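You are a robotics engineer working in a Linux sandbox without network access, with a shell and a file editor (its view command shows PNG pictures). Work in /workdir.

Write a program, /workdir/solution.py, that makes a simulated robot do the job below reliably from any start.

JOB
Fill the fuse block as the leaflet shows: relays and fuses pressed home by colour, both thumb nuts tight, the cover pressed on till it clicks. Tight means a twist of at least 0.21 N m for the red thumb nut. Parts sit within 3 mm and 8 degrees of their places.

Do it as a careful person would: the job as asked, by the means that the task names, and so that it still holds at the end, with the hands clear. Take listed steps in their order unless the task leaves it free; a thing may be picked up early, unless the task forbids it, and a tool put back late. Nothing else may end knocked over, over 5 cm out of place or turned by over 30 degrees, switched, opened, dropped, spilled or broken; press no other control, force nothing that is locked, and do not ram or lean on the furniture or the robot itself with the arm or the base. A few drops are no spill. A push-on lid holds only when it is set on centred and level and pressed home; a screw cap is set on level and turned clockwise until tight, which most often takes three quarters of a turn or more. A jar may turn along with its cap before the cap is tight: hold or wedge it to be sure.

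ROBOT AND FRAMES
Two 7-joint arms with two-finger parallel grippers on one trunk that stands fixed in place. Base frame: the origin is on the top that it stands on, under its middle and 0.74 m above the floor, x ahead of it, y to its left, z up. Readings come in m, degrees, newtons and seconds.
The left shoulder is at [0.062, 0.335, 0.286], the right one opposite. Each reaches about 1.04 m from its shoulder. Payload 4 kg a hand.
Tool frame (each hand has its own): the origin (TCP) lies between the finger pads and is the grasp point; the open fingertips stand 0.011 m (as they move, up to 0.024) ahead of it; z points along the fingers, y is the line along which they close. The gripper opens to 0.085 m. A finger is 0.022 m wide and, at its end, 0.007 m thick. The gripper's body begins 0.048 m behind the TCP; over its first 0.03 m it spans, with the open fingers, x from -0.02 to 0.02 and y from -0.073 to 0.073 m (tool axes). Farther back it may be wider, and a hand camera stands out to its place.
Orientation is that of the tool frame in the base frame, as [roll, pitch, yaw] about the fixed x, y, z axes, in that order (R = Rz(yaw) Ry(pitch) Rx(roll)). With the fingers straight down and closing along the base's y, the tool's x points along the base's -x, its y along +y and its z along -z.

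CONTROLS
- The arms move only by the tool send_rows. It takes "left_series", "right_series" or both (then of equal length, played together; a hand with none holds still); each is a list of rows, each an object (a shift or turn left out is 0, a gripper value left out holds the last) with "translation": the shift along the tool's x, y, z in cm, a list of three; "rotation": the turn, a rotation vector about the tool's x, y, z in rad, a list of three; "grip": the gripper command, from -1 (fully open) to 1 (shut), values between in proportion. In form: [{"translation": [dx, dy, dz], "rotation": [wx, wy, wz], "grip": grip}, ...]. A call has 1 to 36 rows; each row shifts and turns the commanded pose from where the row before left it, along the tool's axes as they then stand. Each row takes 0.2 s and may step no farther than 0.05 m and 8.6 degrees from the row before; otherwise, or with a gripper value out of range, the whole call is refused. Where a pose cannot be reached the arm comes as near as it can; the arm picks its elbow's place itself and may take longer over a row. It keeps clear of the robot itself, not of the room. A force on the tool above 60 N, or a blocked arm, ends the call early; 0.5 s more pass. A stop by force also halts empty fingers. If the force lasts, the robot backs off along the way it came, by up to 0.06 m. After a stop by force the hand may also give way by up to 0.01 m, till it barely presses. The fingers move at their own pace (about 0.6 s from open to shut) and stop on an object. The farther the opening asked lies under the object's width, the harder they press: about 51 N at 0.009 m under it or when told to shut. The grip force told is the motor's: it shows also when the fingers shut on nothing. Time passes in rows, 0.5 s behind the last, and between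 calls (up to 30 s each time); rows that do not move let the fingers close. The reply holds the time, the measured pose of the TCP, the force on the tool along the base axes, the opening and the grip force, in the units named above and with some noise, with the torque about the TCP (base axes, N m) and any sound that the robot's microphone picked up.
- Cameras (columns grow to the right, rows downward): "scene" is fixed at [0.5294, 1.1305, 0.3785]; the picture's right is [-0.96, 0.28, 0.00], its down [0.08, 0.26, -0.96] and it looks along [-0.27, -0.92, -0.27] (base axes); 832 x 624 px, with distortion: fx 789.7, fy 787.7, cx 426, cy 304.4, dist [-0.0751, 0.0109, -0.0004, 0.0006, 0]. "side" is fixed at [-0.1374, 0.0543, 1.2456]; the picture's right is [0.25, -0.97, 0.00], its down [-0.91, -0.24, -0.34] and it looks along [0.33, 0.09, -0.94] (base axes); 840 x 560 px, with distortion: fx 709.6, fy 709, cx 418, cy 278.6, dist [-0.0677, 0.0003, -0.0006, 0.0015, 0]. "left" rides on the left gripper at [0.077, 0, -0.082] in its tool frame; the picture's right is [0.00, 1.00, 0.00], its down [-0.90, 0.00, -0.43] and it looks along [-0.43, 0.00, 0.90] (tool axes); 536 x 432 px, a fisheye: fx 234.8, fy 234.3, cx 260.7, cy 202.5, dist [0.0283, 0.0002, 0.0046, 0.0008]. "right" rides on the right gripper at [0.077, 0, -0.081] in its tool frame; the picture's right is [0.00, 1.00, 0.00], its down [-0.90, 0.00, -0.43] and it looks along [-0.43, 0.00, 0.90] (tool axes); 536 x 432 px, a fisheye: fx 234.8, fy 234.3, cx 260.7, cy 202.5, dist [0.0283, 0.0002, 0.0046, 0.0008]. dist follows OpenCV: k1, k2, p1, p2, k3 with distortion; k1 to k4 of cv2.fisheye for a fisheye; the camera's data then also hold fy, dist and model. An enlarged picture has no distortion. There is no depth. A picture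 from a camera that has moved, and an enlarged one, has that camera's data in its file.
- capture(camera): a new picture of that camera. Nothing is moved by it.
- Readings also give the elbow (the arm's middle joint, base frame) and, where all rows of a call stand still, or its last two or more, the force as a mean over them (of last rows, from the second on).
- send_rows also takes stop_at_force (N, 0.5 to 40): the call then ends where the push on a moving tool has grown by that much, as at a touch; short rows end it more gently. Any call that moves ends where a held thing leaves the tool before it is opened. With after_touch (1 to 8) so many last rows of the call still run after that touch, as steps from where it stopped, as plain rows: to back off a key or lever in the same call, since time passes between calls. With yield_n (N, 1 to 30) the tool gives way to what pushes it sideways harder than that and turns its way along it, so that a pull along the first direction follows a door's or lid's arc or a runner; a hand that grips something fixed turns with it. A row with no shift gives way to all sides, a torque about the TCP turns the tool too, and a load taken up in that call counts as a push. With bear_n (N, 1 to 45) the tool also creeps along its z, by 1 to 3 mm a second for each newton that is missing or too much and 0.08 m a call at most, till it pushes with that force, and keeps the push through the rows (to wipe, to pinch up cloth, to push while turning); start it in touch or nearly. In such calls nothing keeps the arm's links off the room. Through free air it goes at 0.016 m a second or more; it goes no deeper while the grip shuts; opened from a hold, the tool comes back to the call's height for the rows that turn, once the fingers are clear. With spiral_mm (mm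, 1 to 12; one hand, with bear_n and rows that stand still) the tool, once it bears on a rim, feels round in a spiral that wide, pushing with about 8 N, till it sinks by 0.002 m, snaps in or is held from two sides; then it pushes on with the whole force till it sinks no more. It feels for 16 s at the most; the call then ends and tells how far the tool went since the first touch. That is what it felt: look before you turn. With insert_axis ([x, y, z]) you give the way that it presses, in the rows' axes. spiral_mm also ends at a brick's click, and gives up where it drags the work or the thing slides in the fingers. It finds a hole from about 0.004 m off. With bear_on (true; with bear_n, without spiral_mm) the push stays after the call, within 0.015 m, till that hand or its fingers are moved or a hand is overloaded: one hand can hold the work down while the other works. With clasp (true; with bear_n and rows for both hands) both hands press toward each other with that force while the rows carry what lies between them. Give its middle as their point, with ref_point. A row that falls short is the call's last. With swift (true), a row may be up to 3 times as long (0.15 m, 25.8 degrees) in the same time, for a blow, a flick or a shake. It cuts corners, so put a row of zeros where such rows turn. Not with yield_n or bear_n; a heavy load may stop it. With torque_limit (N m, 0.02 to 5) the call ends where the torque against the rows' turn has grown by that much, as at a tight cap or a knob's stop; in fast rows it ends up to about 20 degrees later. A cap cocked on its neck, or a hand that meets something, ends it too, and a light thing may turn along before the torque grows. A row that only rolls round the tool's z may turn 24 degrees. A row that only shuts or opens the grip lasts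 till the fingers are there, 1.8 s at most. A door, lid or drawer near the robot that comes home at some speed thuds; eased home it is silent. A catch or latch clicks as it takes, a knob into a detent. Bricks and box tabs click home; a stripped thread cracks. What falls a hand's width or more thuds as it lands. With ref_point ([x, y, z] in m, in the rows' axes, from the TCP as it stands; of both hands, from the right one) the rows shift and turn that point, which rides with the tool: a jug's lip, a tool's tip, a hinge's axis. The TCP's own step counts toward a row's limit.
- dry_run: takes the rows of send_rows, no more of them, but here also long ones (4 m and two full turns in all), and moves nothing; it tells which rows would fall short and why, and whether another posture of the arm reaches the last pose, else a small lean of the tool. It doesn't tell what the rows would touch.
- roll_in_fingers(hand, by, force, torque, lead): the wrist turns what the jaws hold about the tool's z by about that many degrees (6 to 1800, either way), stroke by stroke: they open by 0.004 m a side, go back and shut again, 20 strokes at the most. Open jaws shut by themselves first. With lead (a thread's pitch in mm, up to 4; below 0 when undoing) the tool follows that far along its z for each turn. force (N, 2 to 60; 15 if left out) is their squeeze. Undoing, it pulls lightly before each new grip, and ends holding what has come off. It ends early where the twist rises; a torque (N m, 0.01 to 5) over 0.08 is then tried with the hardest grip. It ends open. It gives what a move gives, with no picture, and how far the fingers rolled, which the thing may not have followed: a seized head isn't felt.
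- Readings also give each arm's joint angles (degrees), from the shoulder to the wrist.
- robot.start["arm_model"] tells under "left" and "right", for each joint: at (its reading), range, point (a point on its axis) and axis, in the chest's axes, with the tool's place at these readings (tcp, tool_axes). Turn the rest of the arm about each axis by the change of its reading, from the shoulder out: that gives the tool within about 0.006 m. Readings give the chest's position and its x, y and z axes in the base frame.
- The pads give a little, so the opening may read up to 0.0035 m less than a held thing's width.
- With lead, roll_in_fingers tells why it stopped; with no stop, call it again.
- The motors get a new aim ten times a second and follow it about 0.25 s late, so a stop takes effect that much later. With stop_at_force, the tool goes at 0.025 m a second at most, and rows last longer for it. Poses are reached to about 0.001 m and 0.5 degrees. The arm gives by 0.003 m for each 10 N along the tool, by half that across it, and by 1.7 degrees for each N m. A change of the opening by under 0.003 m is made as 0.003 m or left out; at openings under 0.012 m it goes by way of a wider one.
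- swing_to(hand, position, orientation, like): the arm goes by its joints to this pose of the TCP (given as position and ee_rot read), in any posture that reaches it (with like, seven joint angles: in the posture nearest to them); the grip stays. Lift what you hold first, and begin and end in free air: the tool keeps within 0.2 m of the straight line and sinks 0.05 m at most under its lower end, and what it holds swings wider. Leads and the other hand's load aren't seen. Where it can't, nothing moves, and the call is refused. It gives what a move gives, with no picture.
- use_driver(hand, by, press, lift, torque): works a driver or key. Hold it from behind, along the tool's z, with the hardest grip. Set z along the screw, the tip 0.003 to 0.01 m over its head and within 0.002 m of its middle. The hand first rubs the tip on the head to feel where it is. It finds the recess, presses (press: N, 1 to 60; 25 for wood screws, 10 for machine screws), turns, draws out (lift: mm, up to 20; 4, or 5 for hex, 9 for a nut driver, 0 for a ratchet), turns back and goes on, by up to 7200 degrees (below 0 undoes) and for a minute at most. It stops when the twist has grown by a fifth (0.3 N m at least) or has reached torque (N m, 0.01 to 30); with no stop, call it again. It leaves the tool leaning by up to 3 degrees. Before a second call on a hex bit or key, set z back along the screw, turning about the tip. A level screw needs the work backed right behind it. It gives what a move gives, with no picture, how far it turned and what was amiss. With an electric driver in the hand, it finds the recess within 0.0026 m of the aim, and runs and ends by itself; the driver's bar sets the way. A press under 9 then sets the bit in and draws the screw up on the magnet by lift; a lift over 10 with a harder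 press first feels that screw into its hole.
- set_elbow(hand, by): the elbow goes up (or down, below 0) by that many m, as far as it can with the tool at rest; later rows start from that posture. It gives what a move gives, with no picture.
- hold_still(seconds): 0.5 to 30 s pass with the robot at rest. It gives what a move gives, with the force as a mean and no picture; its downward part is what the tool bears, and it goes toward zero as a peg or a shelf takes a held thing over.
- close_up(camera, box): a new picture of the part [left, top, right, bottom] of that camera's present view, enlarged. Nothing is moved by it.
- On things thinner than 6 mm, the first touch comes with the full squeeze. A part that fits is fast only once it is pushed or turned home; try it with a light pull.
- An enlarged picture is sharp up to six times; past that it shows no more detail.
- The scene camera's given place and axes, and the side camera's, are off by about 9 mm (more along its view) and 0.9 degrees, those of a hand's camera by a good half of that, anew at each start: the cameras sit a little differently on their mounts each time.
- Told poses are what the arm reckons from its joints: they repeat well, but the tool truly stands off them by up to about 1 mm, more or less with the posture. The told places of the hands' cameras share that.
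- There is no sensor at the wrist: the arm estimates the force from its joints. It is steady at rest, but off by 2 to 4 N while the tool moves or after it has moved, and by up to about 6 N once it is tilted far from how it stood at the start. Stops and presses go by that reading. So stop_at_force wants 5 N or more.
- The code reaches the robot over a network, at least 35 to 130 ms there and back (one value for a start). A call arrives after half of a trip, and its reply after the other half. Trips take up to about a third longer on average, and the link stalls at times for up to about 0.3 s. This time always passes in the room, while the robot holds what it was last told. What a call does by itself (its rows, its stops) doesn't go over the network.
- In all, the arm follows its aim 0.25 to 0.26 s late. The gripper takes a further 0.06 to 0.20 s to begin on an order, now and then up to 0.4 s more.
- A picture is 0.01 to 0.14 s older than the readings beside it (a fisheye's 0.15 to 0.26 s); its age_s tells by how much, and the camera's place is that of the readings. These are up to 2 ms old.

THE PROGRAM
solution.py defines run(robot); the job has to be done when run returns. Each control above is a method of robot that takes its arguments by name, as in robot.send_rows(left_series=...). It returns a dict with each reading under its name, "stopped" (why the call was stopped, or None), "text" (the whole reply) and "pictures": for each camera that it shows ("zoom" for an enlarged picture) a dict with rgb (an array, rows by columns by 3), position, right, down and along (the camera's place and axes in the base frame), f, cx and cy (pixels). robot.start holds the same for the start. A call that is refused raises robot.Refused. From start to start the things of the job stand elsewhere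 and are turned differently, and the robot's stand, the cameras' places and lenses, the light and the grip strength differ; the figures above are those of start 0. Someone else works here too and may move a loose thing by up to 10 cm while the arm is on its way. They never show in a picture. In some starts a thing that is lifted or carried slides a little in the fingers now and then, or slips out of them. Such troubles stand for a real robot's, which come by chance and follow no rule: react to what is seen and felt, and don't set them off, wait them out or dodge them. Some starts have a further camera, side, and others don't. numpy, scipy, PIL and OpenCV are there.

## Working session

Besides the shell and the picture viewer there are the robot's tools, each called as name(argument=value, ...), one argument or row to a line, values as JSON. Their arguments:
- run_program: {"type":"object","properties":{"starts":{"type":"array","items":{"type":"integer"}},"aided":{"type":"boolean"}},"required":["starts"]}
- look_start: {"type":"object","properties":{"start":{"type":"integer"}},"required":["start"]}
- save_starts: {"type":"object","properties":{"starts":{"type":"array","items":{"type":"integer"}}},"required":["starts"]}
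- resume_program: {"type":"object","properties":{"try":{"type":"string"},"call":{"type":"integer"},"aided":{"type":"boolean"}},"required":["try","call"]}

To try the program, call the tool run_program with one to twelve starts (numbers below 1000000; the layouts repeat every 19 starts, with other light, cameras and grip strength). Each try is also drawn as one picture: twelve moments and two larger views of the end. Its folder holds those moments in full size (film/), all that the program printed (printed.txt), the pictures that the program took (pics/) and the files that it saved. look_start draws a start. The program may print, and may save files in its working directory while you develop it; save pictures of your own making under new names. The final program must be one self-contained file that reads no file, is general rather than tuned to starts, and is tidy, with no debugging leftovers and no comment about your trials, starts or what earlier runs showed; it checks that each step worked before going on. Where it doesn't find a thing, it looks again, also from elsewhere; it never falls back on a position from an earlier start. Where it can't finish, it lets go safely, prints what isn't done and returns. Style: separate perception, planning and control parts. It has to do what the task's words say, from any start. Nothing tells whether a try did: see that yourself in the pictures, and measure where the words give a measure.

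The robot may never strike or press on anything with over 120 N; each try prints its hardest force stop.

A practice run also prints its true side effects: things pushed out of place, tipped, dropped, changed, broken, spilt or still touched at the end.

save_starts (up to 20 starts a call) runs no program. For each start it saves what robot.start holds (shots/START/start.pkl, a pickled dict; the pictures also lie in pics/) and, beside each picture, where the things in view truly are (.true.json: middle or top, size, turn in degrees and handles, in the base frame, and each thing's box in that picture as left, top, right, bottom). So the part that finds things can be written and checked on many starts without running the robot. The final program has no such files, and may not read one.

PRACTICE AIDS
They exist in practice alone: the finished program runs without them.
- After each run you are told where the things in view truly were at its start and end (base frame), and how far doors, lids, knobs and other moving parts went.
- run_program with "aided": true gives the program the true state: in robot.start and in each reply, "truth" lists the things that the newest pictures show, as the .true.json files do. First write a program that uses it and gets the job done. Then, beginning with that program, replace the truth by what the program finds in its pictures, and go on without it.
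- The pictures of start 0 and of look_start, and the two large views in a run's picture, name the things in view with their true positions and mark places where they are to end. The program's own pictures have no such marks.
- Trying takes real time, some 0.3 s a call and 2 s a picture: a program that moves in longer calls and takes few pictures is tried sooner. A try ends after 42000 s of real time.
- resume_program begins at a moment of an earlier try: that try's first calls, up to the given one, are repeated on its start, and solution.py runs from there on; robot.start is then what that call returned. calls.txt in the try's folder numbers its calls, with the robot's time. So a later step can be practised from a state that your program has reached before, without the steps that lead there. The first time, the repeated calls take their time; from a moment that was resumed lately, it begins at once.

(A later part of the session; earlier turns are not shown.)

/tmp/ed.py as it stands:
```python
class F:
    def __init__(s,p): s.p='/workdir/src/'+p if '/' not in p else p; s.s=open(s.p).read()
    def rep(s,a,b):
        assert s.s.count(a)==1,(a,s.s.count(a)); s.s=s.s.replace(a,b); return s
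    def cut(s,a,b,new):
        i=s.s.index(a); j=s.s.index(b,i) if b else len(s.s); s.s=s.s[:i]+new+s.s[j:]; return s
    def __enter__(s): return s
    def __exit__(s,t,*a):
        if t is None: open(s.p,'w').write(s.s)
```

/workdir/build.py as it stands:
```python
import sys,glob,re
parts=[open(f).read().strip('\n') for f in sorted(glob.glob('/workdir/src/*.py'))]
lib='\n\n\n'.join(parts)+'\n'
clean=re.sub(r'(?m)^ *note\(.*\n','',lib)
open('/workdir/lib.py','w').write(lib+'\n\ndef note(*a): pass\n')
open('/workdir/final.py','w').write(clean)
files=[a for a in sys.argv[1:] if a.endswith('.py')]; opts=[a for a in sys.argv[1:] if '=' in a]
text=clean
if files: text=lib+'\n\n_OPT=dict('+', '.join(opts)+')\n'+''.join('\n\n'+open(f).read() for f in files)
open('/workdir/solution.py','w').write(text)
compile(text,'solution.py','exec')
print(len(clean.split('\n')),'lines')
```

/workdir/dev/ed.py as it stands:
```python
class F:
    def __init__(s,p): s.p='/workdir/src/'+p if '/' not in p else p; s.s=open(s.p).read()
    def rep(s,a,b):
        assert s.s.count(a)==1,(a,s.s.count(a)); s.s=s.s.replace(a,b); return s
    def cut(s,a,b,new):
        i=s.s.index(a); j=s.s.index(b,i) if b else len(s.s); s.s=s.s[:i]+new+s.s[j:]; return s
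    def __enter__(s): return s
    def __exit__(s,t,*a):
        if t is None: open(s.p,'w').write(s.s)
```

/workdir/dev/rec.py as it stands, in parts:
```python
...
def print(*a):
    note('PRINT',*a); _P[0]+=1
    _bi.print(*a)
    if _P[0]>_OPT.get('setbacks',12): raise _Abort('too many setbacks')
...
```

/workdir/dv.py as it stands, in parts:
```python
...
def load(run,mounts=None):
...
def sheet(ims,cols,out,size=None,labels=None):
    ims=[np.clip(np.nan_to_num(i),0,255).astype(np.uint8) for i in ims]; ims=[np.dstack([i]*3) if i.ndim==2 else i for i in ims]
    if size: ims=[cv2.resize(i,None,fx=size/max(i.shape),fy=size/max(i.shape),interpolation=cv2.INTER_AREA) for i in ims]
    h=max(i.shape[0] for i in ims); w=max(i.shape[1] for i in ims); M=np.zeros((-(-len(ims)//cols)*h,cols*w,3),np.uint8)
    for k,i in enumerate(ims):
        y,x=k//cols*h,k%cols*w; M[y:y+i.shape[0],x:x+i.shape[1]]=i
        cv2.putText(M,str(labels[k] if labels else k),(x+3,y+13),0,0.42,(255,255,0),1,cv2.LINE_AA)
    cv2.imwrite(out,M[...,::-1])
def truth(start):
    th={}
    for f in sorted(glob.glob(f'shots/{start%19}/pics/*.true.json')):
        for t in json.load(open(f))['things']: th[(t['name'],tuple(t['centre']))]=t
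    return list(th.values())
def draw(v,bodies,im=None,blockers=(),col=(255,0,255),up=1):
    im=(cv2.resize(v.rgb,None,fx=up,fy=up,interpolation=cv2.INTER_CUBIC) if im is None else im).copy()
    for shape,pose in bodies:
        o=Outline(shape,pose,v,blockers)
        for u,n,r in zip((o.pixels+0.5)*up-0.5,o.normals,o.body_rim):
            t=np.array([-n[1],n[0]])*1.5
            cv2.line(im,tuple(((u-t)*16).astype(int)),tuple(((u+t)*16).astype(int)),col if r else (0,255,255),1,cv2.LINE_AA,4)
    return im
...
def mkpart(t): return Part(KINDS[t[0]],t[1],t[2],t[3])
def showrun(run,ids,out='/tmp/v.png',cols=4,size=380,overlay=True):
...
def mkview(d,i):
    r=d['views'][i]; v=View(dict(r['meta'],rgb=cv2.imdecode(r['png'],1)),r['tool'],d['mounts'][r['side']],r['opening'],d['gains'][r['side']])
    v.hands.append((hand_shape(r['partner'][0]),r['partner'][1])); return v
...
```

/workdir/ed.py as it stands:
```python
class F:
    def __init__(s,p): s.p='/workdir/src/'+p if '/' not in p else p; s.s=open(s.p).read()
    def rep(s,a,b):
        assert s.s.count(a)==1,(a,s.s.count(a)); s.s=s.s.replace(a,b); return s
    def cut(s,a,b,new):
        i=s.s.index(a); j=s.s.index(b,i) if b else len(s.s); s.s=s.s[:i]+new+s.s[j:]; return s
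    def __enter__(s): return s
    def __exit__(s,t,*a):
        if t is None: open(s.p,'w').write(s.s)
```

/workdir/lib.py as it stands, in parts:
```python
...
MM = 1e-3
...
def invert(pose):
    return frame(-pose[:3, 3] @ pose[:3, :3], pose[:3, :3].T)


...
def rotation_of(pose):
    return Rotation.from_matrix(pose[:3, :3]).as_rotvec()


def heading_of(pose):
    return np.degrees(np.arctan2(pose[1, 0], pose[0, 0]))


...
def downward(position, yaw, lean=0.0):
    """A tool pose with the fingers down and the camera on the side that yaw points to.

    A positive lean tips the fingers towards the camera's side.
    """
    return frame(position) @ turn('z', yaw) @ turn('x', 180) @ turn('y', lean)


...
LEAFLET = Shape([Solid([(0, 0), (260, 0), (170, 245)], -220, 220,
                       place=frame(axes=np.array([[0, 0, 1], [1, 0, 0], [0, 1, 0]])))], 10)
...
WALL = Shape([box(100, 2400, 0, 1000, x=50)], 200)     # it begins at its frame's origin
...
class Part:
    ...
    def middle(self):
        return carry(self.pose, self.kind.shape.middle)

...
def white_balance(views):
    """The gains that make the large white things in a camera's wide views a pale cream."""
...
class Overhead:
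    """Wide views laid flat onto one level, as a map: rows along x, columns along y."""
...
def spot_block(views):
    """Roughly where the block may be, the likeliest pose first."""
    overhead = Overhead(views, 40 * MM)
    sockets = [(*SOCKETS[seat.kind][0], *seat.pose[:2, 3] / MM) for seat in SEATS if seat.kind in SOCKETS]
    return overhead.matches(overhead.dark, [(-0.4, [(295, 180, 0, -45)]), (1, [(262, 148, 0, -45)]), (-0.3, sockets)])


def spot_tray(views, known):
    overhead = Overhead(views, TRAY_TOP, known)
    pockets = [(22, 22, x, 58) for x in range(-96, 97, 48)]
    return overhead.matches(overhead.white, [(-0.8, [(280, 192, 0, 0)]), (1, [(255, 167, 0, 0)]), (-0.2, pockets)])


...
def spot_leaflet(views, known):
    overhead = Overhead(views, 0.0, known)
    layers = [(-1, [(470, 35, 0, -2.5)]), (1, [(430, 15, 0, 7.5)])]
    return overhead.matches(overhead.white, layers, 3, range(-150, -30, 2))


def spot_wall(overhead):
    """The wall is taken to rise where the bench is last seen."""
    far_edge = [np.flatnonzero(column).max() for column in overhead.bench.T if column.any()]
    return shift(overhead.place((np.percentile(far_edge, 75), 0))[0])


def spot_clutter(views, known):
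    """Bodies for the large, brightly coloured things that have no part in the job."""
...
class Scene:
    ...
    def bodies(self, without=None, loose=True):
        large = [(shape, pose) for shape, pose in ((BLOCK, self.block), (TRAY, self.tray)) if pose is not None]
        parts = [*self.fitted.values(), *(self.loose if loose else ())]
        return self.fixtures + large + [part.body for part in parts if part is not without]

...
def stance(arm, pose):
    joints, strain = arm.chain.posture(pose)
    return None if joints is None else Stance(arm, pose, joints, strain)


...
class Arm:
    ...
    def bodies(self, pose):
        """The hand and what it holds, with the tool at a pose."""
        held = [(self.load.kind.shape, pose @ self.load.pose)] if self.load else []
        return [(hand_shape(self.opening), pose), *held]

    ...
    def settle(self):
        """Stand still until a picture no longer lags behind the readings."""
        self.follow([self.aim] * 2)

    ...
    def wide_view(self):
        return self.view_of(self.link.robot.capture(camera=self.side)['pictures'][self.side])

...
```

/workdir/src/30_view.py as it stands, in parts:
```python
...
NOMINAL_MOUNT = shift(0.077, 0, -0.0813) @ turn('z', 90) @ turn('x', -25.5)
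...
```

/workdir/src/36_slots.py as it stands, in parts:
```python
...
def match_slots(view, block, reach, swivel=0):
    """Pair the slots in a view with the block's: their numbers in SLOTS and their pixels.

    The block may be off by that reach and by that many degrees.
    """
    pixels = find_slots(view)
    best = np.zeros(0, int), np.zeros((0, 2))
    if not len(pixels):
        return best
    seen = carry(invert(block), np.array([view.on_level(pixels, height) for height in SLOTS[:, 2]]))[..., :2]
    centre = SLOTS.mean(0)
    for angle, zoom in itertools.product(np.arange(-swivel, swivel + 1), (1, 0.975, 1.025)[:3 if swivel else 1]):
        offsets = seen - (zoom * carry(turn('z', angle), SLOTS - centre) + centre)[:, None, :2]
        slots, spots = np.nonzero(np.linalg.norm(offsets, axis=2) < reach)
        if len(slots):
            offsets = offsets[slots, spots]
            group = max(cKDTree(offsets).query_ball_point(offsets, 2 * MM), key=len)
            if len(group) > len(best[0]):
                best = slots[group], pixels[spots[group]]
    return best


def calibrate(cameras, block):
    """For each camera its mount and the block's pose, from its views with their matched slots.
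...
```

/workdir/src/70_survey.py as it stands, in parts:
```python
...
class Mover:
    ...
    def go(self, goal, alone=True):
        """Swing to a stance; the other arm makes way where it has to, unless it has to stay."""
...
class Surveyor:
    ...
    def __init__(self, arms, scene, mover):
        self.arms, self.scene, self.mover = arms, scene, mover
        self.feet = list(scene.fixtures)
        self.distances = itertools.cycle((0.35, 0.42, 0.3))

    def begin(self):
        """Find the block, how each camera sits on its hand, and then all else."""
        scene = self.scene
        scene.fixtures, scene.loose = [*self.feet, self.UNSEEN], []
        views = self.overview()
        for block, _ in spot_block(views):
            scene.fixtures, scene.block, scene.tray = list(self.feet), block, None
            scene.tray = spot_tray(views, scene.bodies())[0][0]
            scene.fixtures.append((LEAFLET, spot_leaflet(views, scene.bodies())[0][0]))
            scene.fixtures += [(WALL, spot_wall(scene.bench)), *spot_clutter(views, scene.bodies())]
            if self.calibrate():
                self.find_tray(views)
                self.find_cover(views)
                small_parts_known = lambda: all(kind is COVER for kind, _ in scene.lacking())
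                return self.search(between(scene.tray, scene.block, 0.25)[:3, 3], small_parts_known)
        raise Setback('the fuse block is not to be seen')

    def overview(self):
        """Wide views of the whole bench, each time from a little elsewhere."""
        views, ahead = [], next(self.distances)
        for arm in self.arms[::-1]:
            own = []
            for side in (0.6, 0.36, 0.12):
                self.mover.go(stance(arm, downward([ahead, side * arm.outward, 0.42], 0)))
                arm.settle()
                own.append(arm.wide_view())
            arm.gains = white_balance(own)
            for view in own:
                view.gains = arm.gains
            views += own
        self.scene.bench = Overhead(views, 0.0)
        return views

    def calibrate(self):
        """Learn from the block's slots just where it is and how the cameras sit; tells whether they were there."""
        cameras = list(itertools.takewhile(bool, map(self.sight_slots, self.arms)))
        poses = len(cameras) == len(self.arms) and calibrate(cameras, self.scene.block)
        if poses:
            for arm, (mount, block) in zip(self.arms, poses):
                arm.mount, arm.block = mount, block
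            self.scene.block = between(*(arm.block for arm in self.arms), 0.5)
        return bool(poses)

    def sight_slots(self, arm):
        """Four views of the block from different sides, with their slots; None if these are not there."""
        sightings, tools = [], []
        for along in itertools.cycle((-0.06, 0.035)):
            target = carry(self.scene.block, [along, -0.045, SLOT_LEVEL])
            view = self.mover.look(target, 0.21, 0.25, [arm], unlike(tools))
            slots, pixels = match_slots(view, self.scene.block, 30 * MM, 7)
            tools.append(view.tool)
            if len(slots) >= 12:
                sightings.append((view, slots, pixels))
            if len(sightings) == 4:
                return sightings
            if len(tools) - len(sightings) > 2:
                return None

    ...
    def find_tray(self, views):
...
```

View /tmp/v.png

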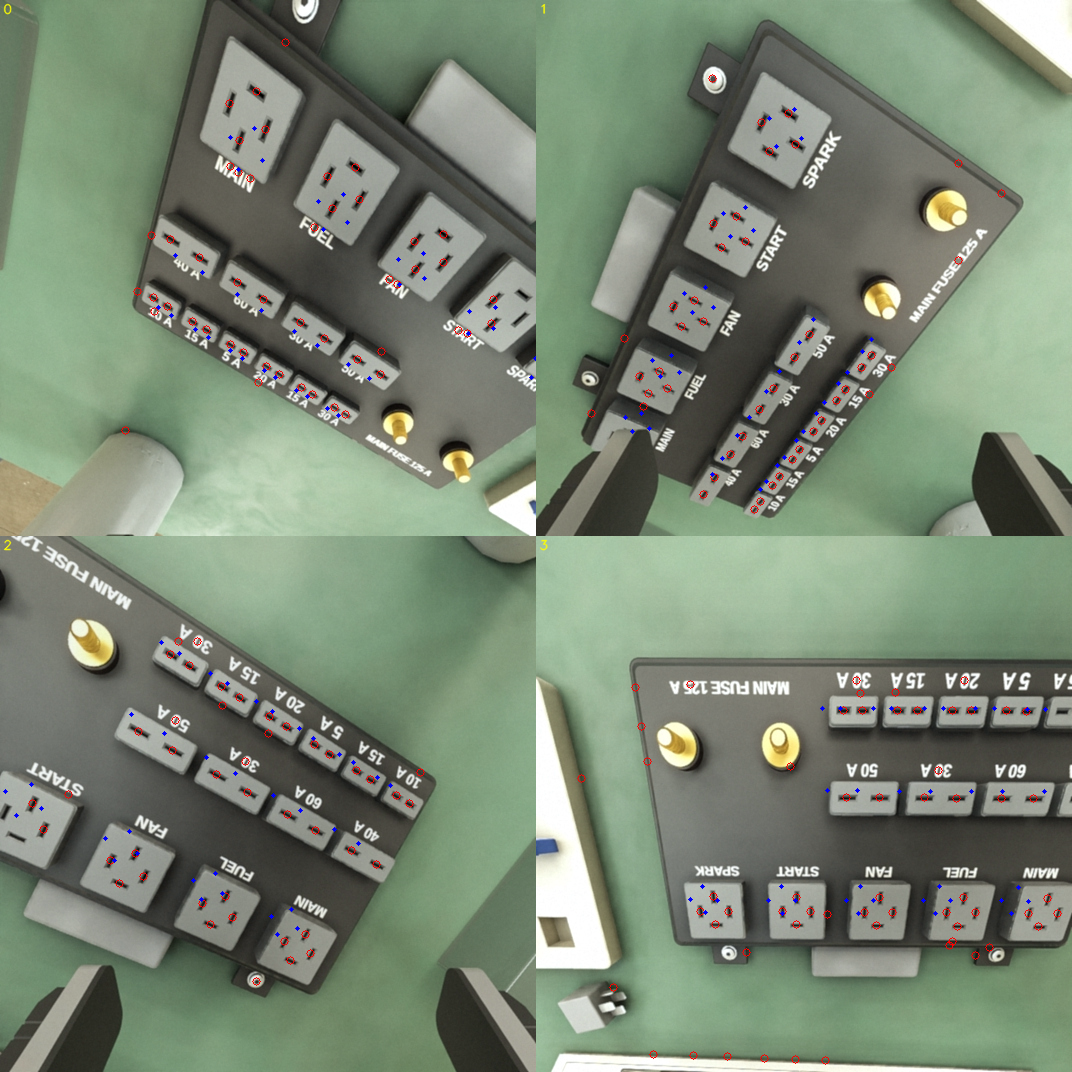

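```bash
cd /workdir && sed -n 1,30p src/30_view.py && ./py - <<'E'
from ed import F
with F('36_slots.py') as f:
    f.rep("""    The block may be off by that reach and by that many degrees.
""", """    The block may be off by that reach and by that many degrees; in that case the camera's height is unsure too.
""")
    f.rep("(1, 0.975, 1.025)[:3 if swivel else 1]):", "np.arange(0.86, 1.15, 0.02) if swivel else (1,)):")
E
python build.py >/dev/null; ./py - <<'E'
from dv import *
import time
d=pickle.load(open('runs/031_start99/rec.pkl','rb'))
S=[]
for i in list(range(6,16))+list(range(22,27)):
    v=mkview(d,i); B=d['views'][i]['state']['block']; t=time.time()
    s,p=match_slots(v,B,40*MM,7)
    print(i,B[:2,3]/MM,round(heading_of(B)),len(s),len(set(s)),'%.1fs'%(time.time()-t))
    if i<10: S.append((v,s,p))
r=calibrate([S],d['views'][6]['state']['block'])
m,b=r[0]; e=invert(NOMINAL_MOUNT)@m; print(e[:3,3]/MM,np.degrees(rotation_of(e)),b[:2,3],heading_of(b))
for f in sorted(glob.glob('runs/0[1-3]*/rec.pkl')):
    if f[5:8] in('012','022','027','030','031'):
        D=pickle.load(open(f,'rb'))
        if D.get('mounts'): print(f[5:17],*[((invert(NOMINAL_MOUNT)@m)[:3,3]/MM).round(0) for m in D['mounts'].values()],end=' | ')
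E
```

```text
# ======================================================================================
# Perception: pictures
# ======================================================================================

NOMINAL_MOUNT = shift(0.077, 0, -0.0813) @ turn('z', 90) @ turn('x', -25.5)


class View:
    """A hand camera's picture, plain or enlarged, with the place it was taken from."""

    def __init__(self, picture, tool, mount, opening, gains=(1, 1, 1)):
        self.rgb, self.gains = picture['rgb'], gains
        self.focal = np.array([picture['f'], picture.get('fy', picture['f'])])
        self.centre = np.array([picture['cx'], picture['cy']])
        self.fisheye = picture['dist'] if picture.get('model') == 'fisheye' else None
        self.size = np.array(self.rgb.shape[1::-1])
        self.tool, self.camera = tool, tool @ mount
        self.hands = [(hand_shape(opening), tool)]
        self.edge_maps = {}

    @property
    def eye(self):
        return self.camera[:3, 3]

    @property
    def colours(self):
        """The picture without the camera's colour cast."""
        return self.rgb * np.float32(self.gains)

    def project(self, points):
6 [355. 235.] -90 34 34 0.1s
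7 [355. 235.] -90 36 36 0.1s
8 [355. 235.] -90 34 34 0.1s
9 [355. 235.] -90 34 34 0.1s
10 [355.  282.5] -87 22 22 0.1s
11 [355.  282.5] -87 18 18 0.1s
12 [355.  282.5] -87 16 16 0.1s
13 [357.5 187.5] -87 18 18 0.1s
14 [357.5 187.5] -87 20 20 0.1s
15 [357.5 187.5] -87 20 20 0.1s
22 [352.5 237.5] -87 40 40 0.1s
23 [352.5 237.5] -87 38 38 0.1s
24 [352.5 237.5] -87 36 36 0.1s
25 [352.5 237.5] -87 35 35 0.1s
26 [352.5 237.5] -87 31 31 0.1s
[-2.91 -3.77 12.81] [ 0.5  -0.26 -0.31] [0.36 0.24] -89.94984122863671
012_start19/ [3. 1. 2.] [2. 0. 1.] | 012_start21/ [ 1.  2. -1.] [-1. -6.  2.] | 012_start22/ [ -7.   1. -10.] [ 0. -2. -1.] | 012_start23/ [ 6. -2.  7.] [ 4.  2. 11.] | 012_start24/ [-5.  1. -2.] [-2.  2. 10.] | 012_start25/ [ 4. -1.  6.] [-1.  3.  2.] | 012_start26/ [ 0.  0. -1.] [ 0. -4.  2.] | 012_start27/ [4. 3. 3.] [-1. -2. -2.] | 012_start28/ [-6.  0.  9.] [-0. -3.  6.] | 012_start29/ [-5. -5.  3.] [-2. -0.  4.] | 012_start30/ [-2.  2.  9.] [ 1. -4.  1.] | 012_start31/ [ 1. -3.  0.] [ 3. -5.  4.] | 022_start39/ [  1.   1. -10.] [-3. -3. -5.] | 022_start51/ [ 4. -0. -1.] [-2.  1. -3.] | 027_start57/ [-3. -4.  2.] [-1.  5.  5.] | 027_start65/ [-1. -7.  6.] [-5. -4. -0.] | 027_start66/ [-1. -1. -0.] [ 2. -3. 11.] | 027_start67/ [ 3. -1. -9.] [ 3. -4.  6.] | 030_start82/ [-2. -6. -6.] [ 4. -0. -9.] | 030_start85/ [ 4.  1. -1.] [ 4. -3.  2.] | 030_start89/ [-4.  2. 10.] [ 1. -1.  7.] | 030_start91/ [ 4. -0.  5.] [-1.  4.  6.] | 031_start100 [11.  5. -3.] [ 2.  2. 14.] | 031_start101 [-4. -2. -6.] [-2.  3.  3.] | 031_start96/ [ 1. -1.  3.] [ 1. -0.  9.] | 031_start97/ [-4.  4. -0.] [3. 0. 5.] | 031_start98/ [5. 4. 0.] [-4. -3.  0.] | 031_start99/ [0. 0. 0.] [0. 0. 0.] | 
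```

```bash
cd /workdir && ./py - <<'E'
from ed import F
with F('70_survey.py') as f:
    f.cut("        for block, _ in spot_block(views):", "                self.find_tray(views)", """        for block, _ in spot_block(views):
            self.map_out(views, block)
            if self.calibrate():
                self.map_out(views, scene.block)
""")
    f.cut("    def overview(self):", "    def calibrate(self):", '''    def overview(self):
        """Wide views of the whole bench, each time from a little elsewhere."""
        ahead = next(self.distances)
        for arm in self.arms[::-1]:
            self.wide_views[arm] = own = []
            for side in (0.6, 0.36, 0.12):
                self.mover.go(stance(arm, downward([ahead, side * arm.outward, 0.42], 0)))
                arm.settle()
                own.append(arm.wide_view())
            arm.gains = white_balance(own)
            for view in own:
                view.gains = arm.gains
        return [view for own in self.wide_views.values() for view in own]

    def map_out(self, views, block):
        """Place the bench and the large things on it, given where the block is."""
        scene = self.scene
        scene.bench, scene.fixtures, scene.block, scene.tray = Overhead(views, 0.0), list(self.feet), block, None
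        scene.tray = spot_tray(views, scene.bodies())[0][0]
        scene.fixtures.append((LEAFLET, spot_leaflet(views, scene.bodies())[0][0]))
        scene.fixtures += [(WALL, spot_wall(scene.bench)), *spot_clutter(views, scene.bodies())]

''')
    f.rep("""        self.distances = itertools.cycle((0.35, 0.42, 0.3))
""", """        self.distances = itertools.cycle((0.35, 0.42, 0.3))
        self.wide_views = {}    # each arm's newest ones
""")
    f.rep("""                arm.mount, arm.block = mount, block
""", """                arm.mount, arm.block = mount, block
                for view in self.wide_views[arm]:
                    view.camera = view.tool @ mount
""")
    f.rep("match_slots(view, self.scene.block, 30 * MM, 7)", "match_slots(view, self.scene.block, 60 * MM, 7)")
    f.rep("if len(slots) >= 12:", "if len(slots) >= 18:")
E
python build.py >/dev/null; ./py - <<'E'
from dv import *
for f in sorted(glob.glob('runs/0[23]*/rec.pkl')):
    if f[5:8] in('027','030','031'):
        d=pickle.load(open(f,'rb')); d['mounts']={s:NOMINAL_MOUNT for s in d['mounts']}
        print(f[5:17],[len(match_slots(mkview(d,i),r['state']['block'],60*MM,7)[0]) for i,r in enumerate(d['views'][:16]) if r['tag']=='calibrate'])
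E
./lg 031_start100 210 'snapshot|   press|held err|line_up|lowered|send_rows|roll_in|felt|look_at|measure_load|REFUSED' | sed -n '/yellow blade/,$p' | head -70
```

```text
027_start57/ [34, 40, 36, 35, 40, 32, 33, 29]
027_start65/ [40, 37, 34, 38, 39, 37, 29, 37]
027_start66/ [40, 40, 36, 37, 39, 35, 29, 31, 36, 30]
027_start67/ [40, 40, 36, 40, 38, 37, 29, 34]
030_start82/ [36, 39, 36, 38, 40, 39, 35, 30]
030_start85/ [40, 40, 36, 37, 38, 37, 30, 27]
030_start89/ [30, 40, 34, 36, 39, 34, 31, 33]
030_start91/ [33, 38, 35, 22, 40, 30, 31, 35]
031_start100 [40, 40, 31, 40, 37, 37, 28, 37]
031_start101 [36, 39, 36, 38, 40, 32, 29, 34]
031_start96/ [40, 39, 34, 40, 38, 37, 28, 36]
031_start97/ [36, 40, 36, 35, 40, 32, 35, 34]
031_start98/ [40, 40, 34, 40, 39, 37, 29, 37]
031_start99/ [34, 36, 34, 34, 32, 36, 31, 37, 20, 20]
#486 t1125 v94 pick_for == yellow blade fuse (20 A): right fit at [ 0.298 -0.028  0.024] q0.96 up 1.00 lean 0 gripcost 0.3 
#495 t1138 v96 shut right w 5.2 for 5.1
#500 t1148 v96 PRINT yellow blade fuse (20 A): the right hand did not get through: it fell short
#500 t1148 v96 resting_place [0.18  0.01  0.013] 
#504 t1164 v96 PRINT yellow blade fuse (20 A): the right hand did not get through: it fell short
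#504 t1164 v96 resting_place [0.18  0.01  0.013] 
#505 t1170 v96     swing_to right F [2.1, -1.2, 0.7] w 0.0 stopped (right hand): the held thing left the tool; the commanded pose is now the measured one
#505 t1170 v96 PRINT yellow blade fuse (20 A): the right arm was stopped: stopped (right hand): the held thing left the tool; the commanded pose is now the measured one
#530 t1207 v104 pick_for == yellow blade fuse (20 A): right fit at [0.199 0.016 0.031] q0.78 up 1.00 lean 0 gripcost 0.3 
#541 t1228 v106 shut right w 5.2 for 5.1
#553 t1249 v109 PRINT yellow blade fuse (20 A): the right arm cannot seat the yellow blade fuse as it is held
#553 t1249 v109 resting_place [0.33  0.01  0.013] 
#561 t1268 v110 pick_for == yellow blade fuse (20 A): left pass at [0.317 0.01  0.003] q0.97 up -0.00 lean 0 gripcost 4.1 
#573 t1294 v112 shut left w 18.4 for 18.2
#586 t1314 v116 shut right w 5.2 for 5.1
#609 t1355 v119 PRINT blue blade fuse (15 A): the fingers find no room at the part
#612 t1362 v120 PRINT blue blade fuse (15 A): the fingers find no room at the part
#615 t1369 v121 PRINT blue blade fuse (15 A): the fingers find no room at the part
#618 t1376 v122 PRINT blue blade fuse (15 A): the fingers find no room at the part
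#621 t1384 v123 PRINT blue blade fuse (15 A): the fingers find no room at the part
#624 t1391 v124 PRINT blue blade fuse (15 A): the fingers find no room at the part
#624 t1391 v124 pick_for == green blade fuse (30 A): right drag at [0.233 0.025 0.021] q0.81 up 0.00 lean 0 gripcost 0.0 cpu 4.3
#628 t1400 v125 PRINT green blade fuse (30 A): the green blade fuse is no longer where it was
#686 t1477 v144 pick_for == green blade fuse (30 A): right move at [0.165 0.339 0.003] q0.78 up 0.00 lean 15 gripcost 5.6 cpu 10.3
#690 t1494 v145 PRINT green blade fuse (30 A): the green blade fuse is no longer where it was
#727 t1555 v156 pick_for == green blade fuse (30 A): right move at [0.165 0.339 0.003] q0.67 up 0.00 lean 15 gripcost 5.6 cpu 11.6
#732 t1580 v157 PRINT green blade fuse (30 A): the green blade fuse is no longer where it was
#768 t1634 v168 pick_for == green blade fuse (30 A): right drag at [0.165 0.339 0.003] q0.64 up 0.07 lean 20 gripcost 3.3 cpu 12.0
#773 t1659 v169 PRINT green blade fuse (30 A): the green blade fuse is no longer where it was
#809 t1715 v180 pick_for == green blade fuse (30 A): right move at [0.166 0.339 0.003] q0.68 up 0.00 lean 30 gripcost 11.7 cpu 11.4
#819 t1749 v182 shut right w 19.2 for 19.2
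#820 t1751 v182 resting_place [0.3   0.01  0.003] 
#825 t1772 v182 PRINT green blade fuse (30 A): the right hand did not get through: it fell short
#825 t1772 v182 ABORT too many setbacks
#825 t1772 v182 END real 2079 cpu 186
```

```bash
cd /workdir && ./lg 031_start100 230 'snapshot|   press' | sed -n '/== yellow blade/,/== yellow blade fuse (20 A): left pass/p' | head -40; ./py - <<'E'
from dv import *
d=showrun('031_start100',[94,95,96,97,103,104,106,107,108,109,119,124],cols=4,size=380,overlay='after')
for i in (94,97,104,119): print(i,d['views'][i]['state']['tray'][:2,3],heading_of(d['views'][i]['state']['tray']),[(p[0][:2],p[1],mkpart(p).middle.round(3).tolist()) for p in d['views'][i]['state']['loose']])
E
```

```text
#486 t1125 v94 pick_for == yellow blade fuse (20 A): right fit at [ 0.298 -0.028  0.024] q0.96 up 1.00 lean 0 gripcost 0.3 
#495 t1138 v96 shut right w 5.2 for 5.1
#500 t1148 v96 PRINT yellow blade fuse (20 A): the right hand did not get through: it fell short
#500 t1148 v96 resting_place [0.18  0.01  0.013] 
#504 t1164 v96 PRINT yellow blade fuse (20 A): the right hand did not get through: it fell short
#504 t1164 v96 resting_place [0.18  0.01  0.013] 
#505 t1170 v96     swing_to right F [2.1, -1.2, 0.7] w 0.0 stopped (right hand): the held thing left the tool; the commanded pose is now the measured one
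#505 t1170 v96 PRINT yellow blade fuse (20 A): the right arm was stopped: stopped (right hand): the held thing left the tool; the commanded pose is now the measured one
#530 t1207 v104 pick_for == yellow blade fuse (20 A): right fit at [0.199 0.016 0.031] q0.78 up 1.00 lean 0 gripcost 0.3 
#541 t1228 v106 shut right w 5.2 for 5.1
#545 t1235 v107 measure_load right 1 moved [-0.9  0.2 -0.6] ang 14.3 q 0.73
#545 t1235 v107       held err [0.5 0.6 1.7] tilt 24/15
#545 t1235 v107 line_up 20 A right lean 0 block [-0.3 -0.8  0. ]
#553 t1249 v109 measure_load right 2 moved [ 1.8  0.5 -2. ] ang 38.1 q 0.88
#553 t1249 v109       held err [-0.6  1.8 -0.4] tilt 50/49
#553 t1249 v109 PRINT yellow blade fuse (20 A): the right arm cannot seat the yellow blade fuse as it is held
#553 t1249 v109 resting_place [0.33  0.01  0.013] 
#561 t1268 v110 pick_for == yellow blade fuse (20 A): left pass at [0.317 0.01  0.003] q0.97 up -0.00 lean 0 gripcost 4.1 
94 [ 0.32 -0.07] -90.18411505813417 [('bl', 'green', [0.269, -0.026, 0.024]), ('bl', 'blue', [0.155, 0.079, 0.003]), ('co', 'black', [0.341, 0.551, 0.065]), ('bl', 'yellow', [0.298, -0.028, 0.024])]
97 [ 0.32 -0.07] -90.18411505813417 [('bl', 'blue', [0.155, 0.079, 0.003]), ('co', 'black', [0.341, 0.551, 0.065])]
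104 [0.15 0.03] 131.01884933642668 [('bl', 'blue', [0.155, 0.079, 0.003]), ('co', 'black', [0.341, 0.551, 0.065]), ('bl', 'yellow', [0.199, 0.016, 0.031]), ('bl', 'green', [0.235, 0.022, 0.021])]
119 [0.15 0.03] 131.01884933642668 [('bl', 'blue', [0.155, 0.079, 0.003]), ('co', 'black', [0.341, 0.551, 0.065]), ('bl', 'green', [0.233, 0.025, 0.021])]
```

View /tmp/v.png

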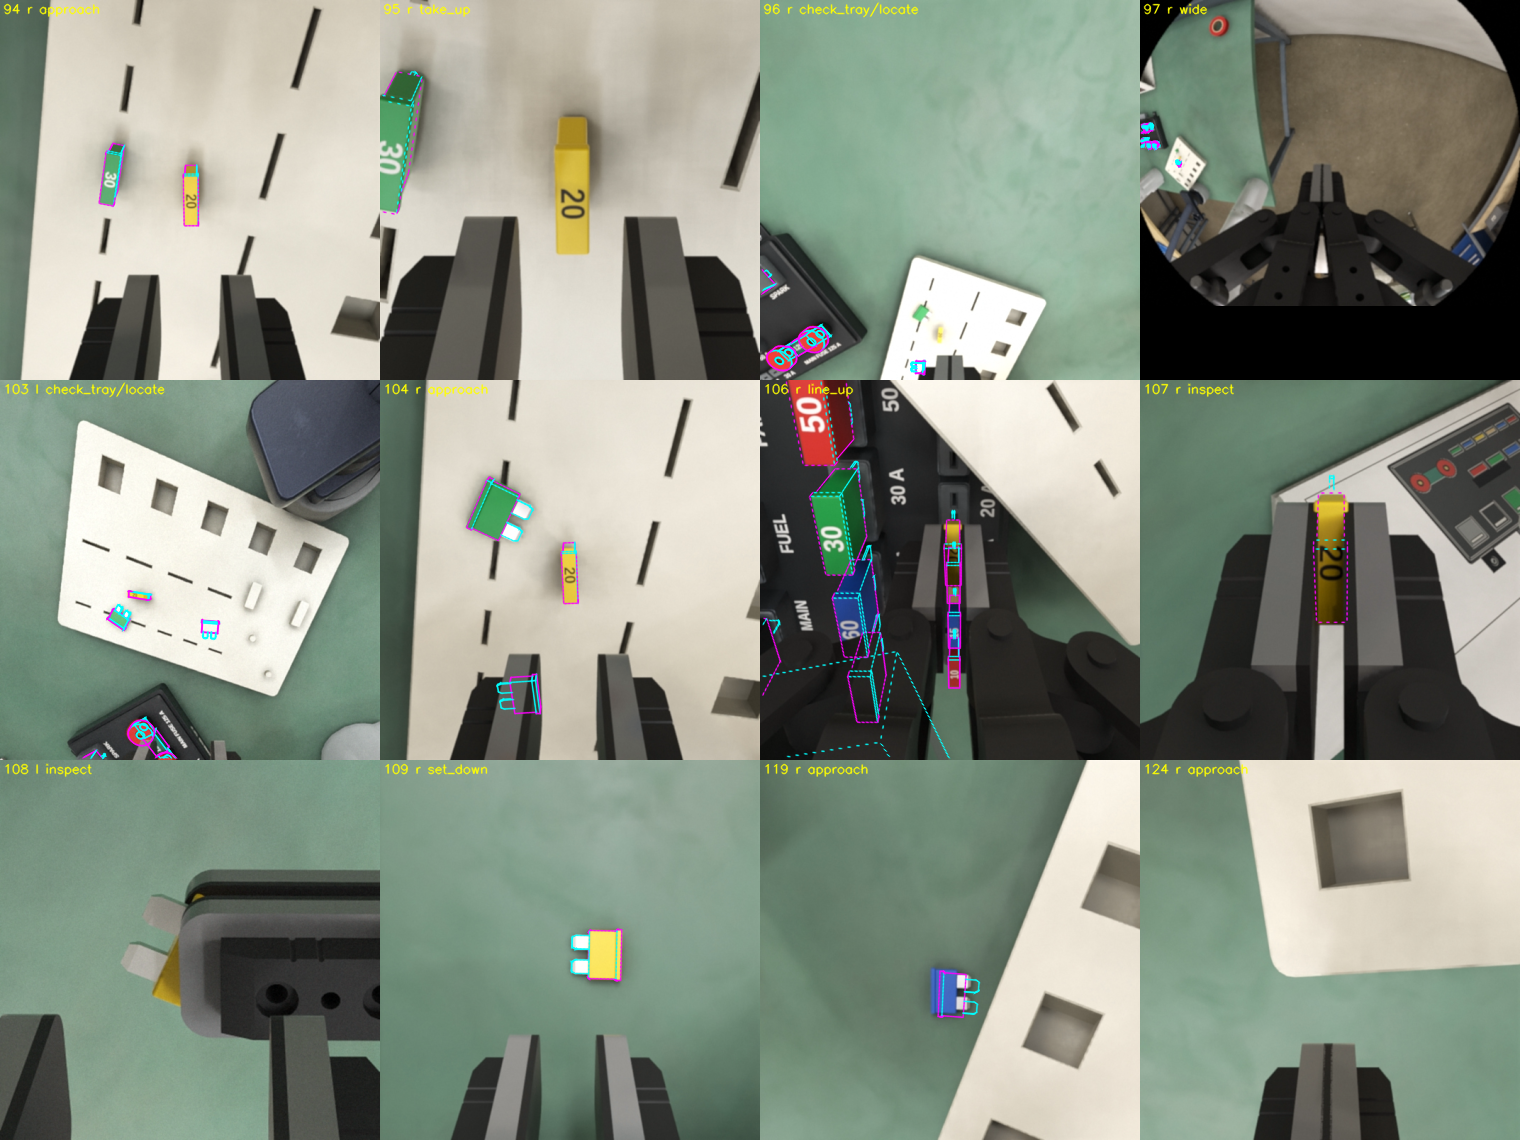

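```bash
cd /workdir && ./py - <<'E'
from dv import *
import os
for n in range(19):
    T=truth(n); names=set(t['name'] for t in T)
    if n==0: print(names)
    mains=[t for t in T if 'main' in t['name']]
    out=[]
    for t in T:
        c=np.array(t['centre'])
        if ('fuse' in t['name'] or 'relay' in t['name']) and c[2]>0.016:
            out.append((t['name'].split()[0][:3]+t['name'].split()[1][:2],round(c[2]*1000),round(t.get('yaw',t.get('turn',t.get('turned',0)))),t.get('tilt')))
    from collections import Counter
    yaw=Counter(o[2] for o in out).most_common(1)[0][0]
    print(n,yaw,[o for o in out if abs(o[2]-yaw)>1 or o[1] not in (21,23,25,28) or (o[3] or 0)>2])
print(T[0])
E
```

```text
{'red maxi fuse', 'green maxi fuse', 'blue blade fuse', 'main fuse', 'beige blade fuse', 'grey plug-in relay', 'yellow blade fuse', 'red blade fuse', 'green blade fuse', 'green plug-in relay', 'black plug-in relay', 'blue maxi fuse', 'orange maxi fuse'}
0 -90 [('blapl', 17, -5, 100)]
1 -89 []
2 -85 []
3 -90 []
4 -90 []
5 -90 [('yelbl', 21, -78, 0)]
6 -90 []
7 -90 []
8 -90 []
9 -85 []
10 -95 []
11 -103 []
12 -90 []
13 -90 []
14 -90 []
15 -90 []
16 -88 []
17 -90 []
18 -90 []
{'name': 'main fuse', 'centre': [0.283, -0.156, 0.028], 'size': [0.068, 0.017, 0.011], 'yaw': -90.0, 'tilt': 0, 'foot_top_z': [0.023, 0.034], 'box': [263, 199, 287, 224]}
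```

```bash
cd /workdir && grep -n -E "REFUSED|snapshot seat 15" runs/031_start100/log.txt | cut -c1-120 | head; ./py - <<'E'
from dv import *
d=pickle.load(open('runs/031_start100/rec.pkl','rb')); ims=[];lab=[]
for i in (143,144,156,168,180,181):
    v=mkview(d,i); st=d['views'][i if i>143 else 144]['state']
    b=[mkpart(p).body for p in st['loose'] if p[1]=='green']
    ims.append(draw(v,b) if i!=181 else v.rgb); lab.append(f"{i} {d['views'][i]['tag']}")
sheet(ims,3,'/tmp/v.png',size=480,labels=lab)
E
```

```text
98:#262 t767 v56     REFUSED right [ 0.42  -0.001  0.149] [ 17.  32.   0. 119. -76.  44. 138.] swing_to was refused: it 
216:#486 t1125 v94 snapshot seat 15 real 1405
220:#500 t1148 v96 snapshot seat 15 real 1430
223:#504 t1164 v96 snapshot seat 15 real 1455
227:#505 t1170 v96 snapshot seat 15 real 1465
236:#553 t1249 v109 snapshot seat 15 real 1546
```

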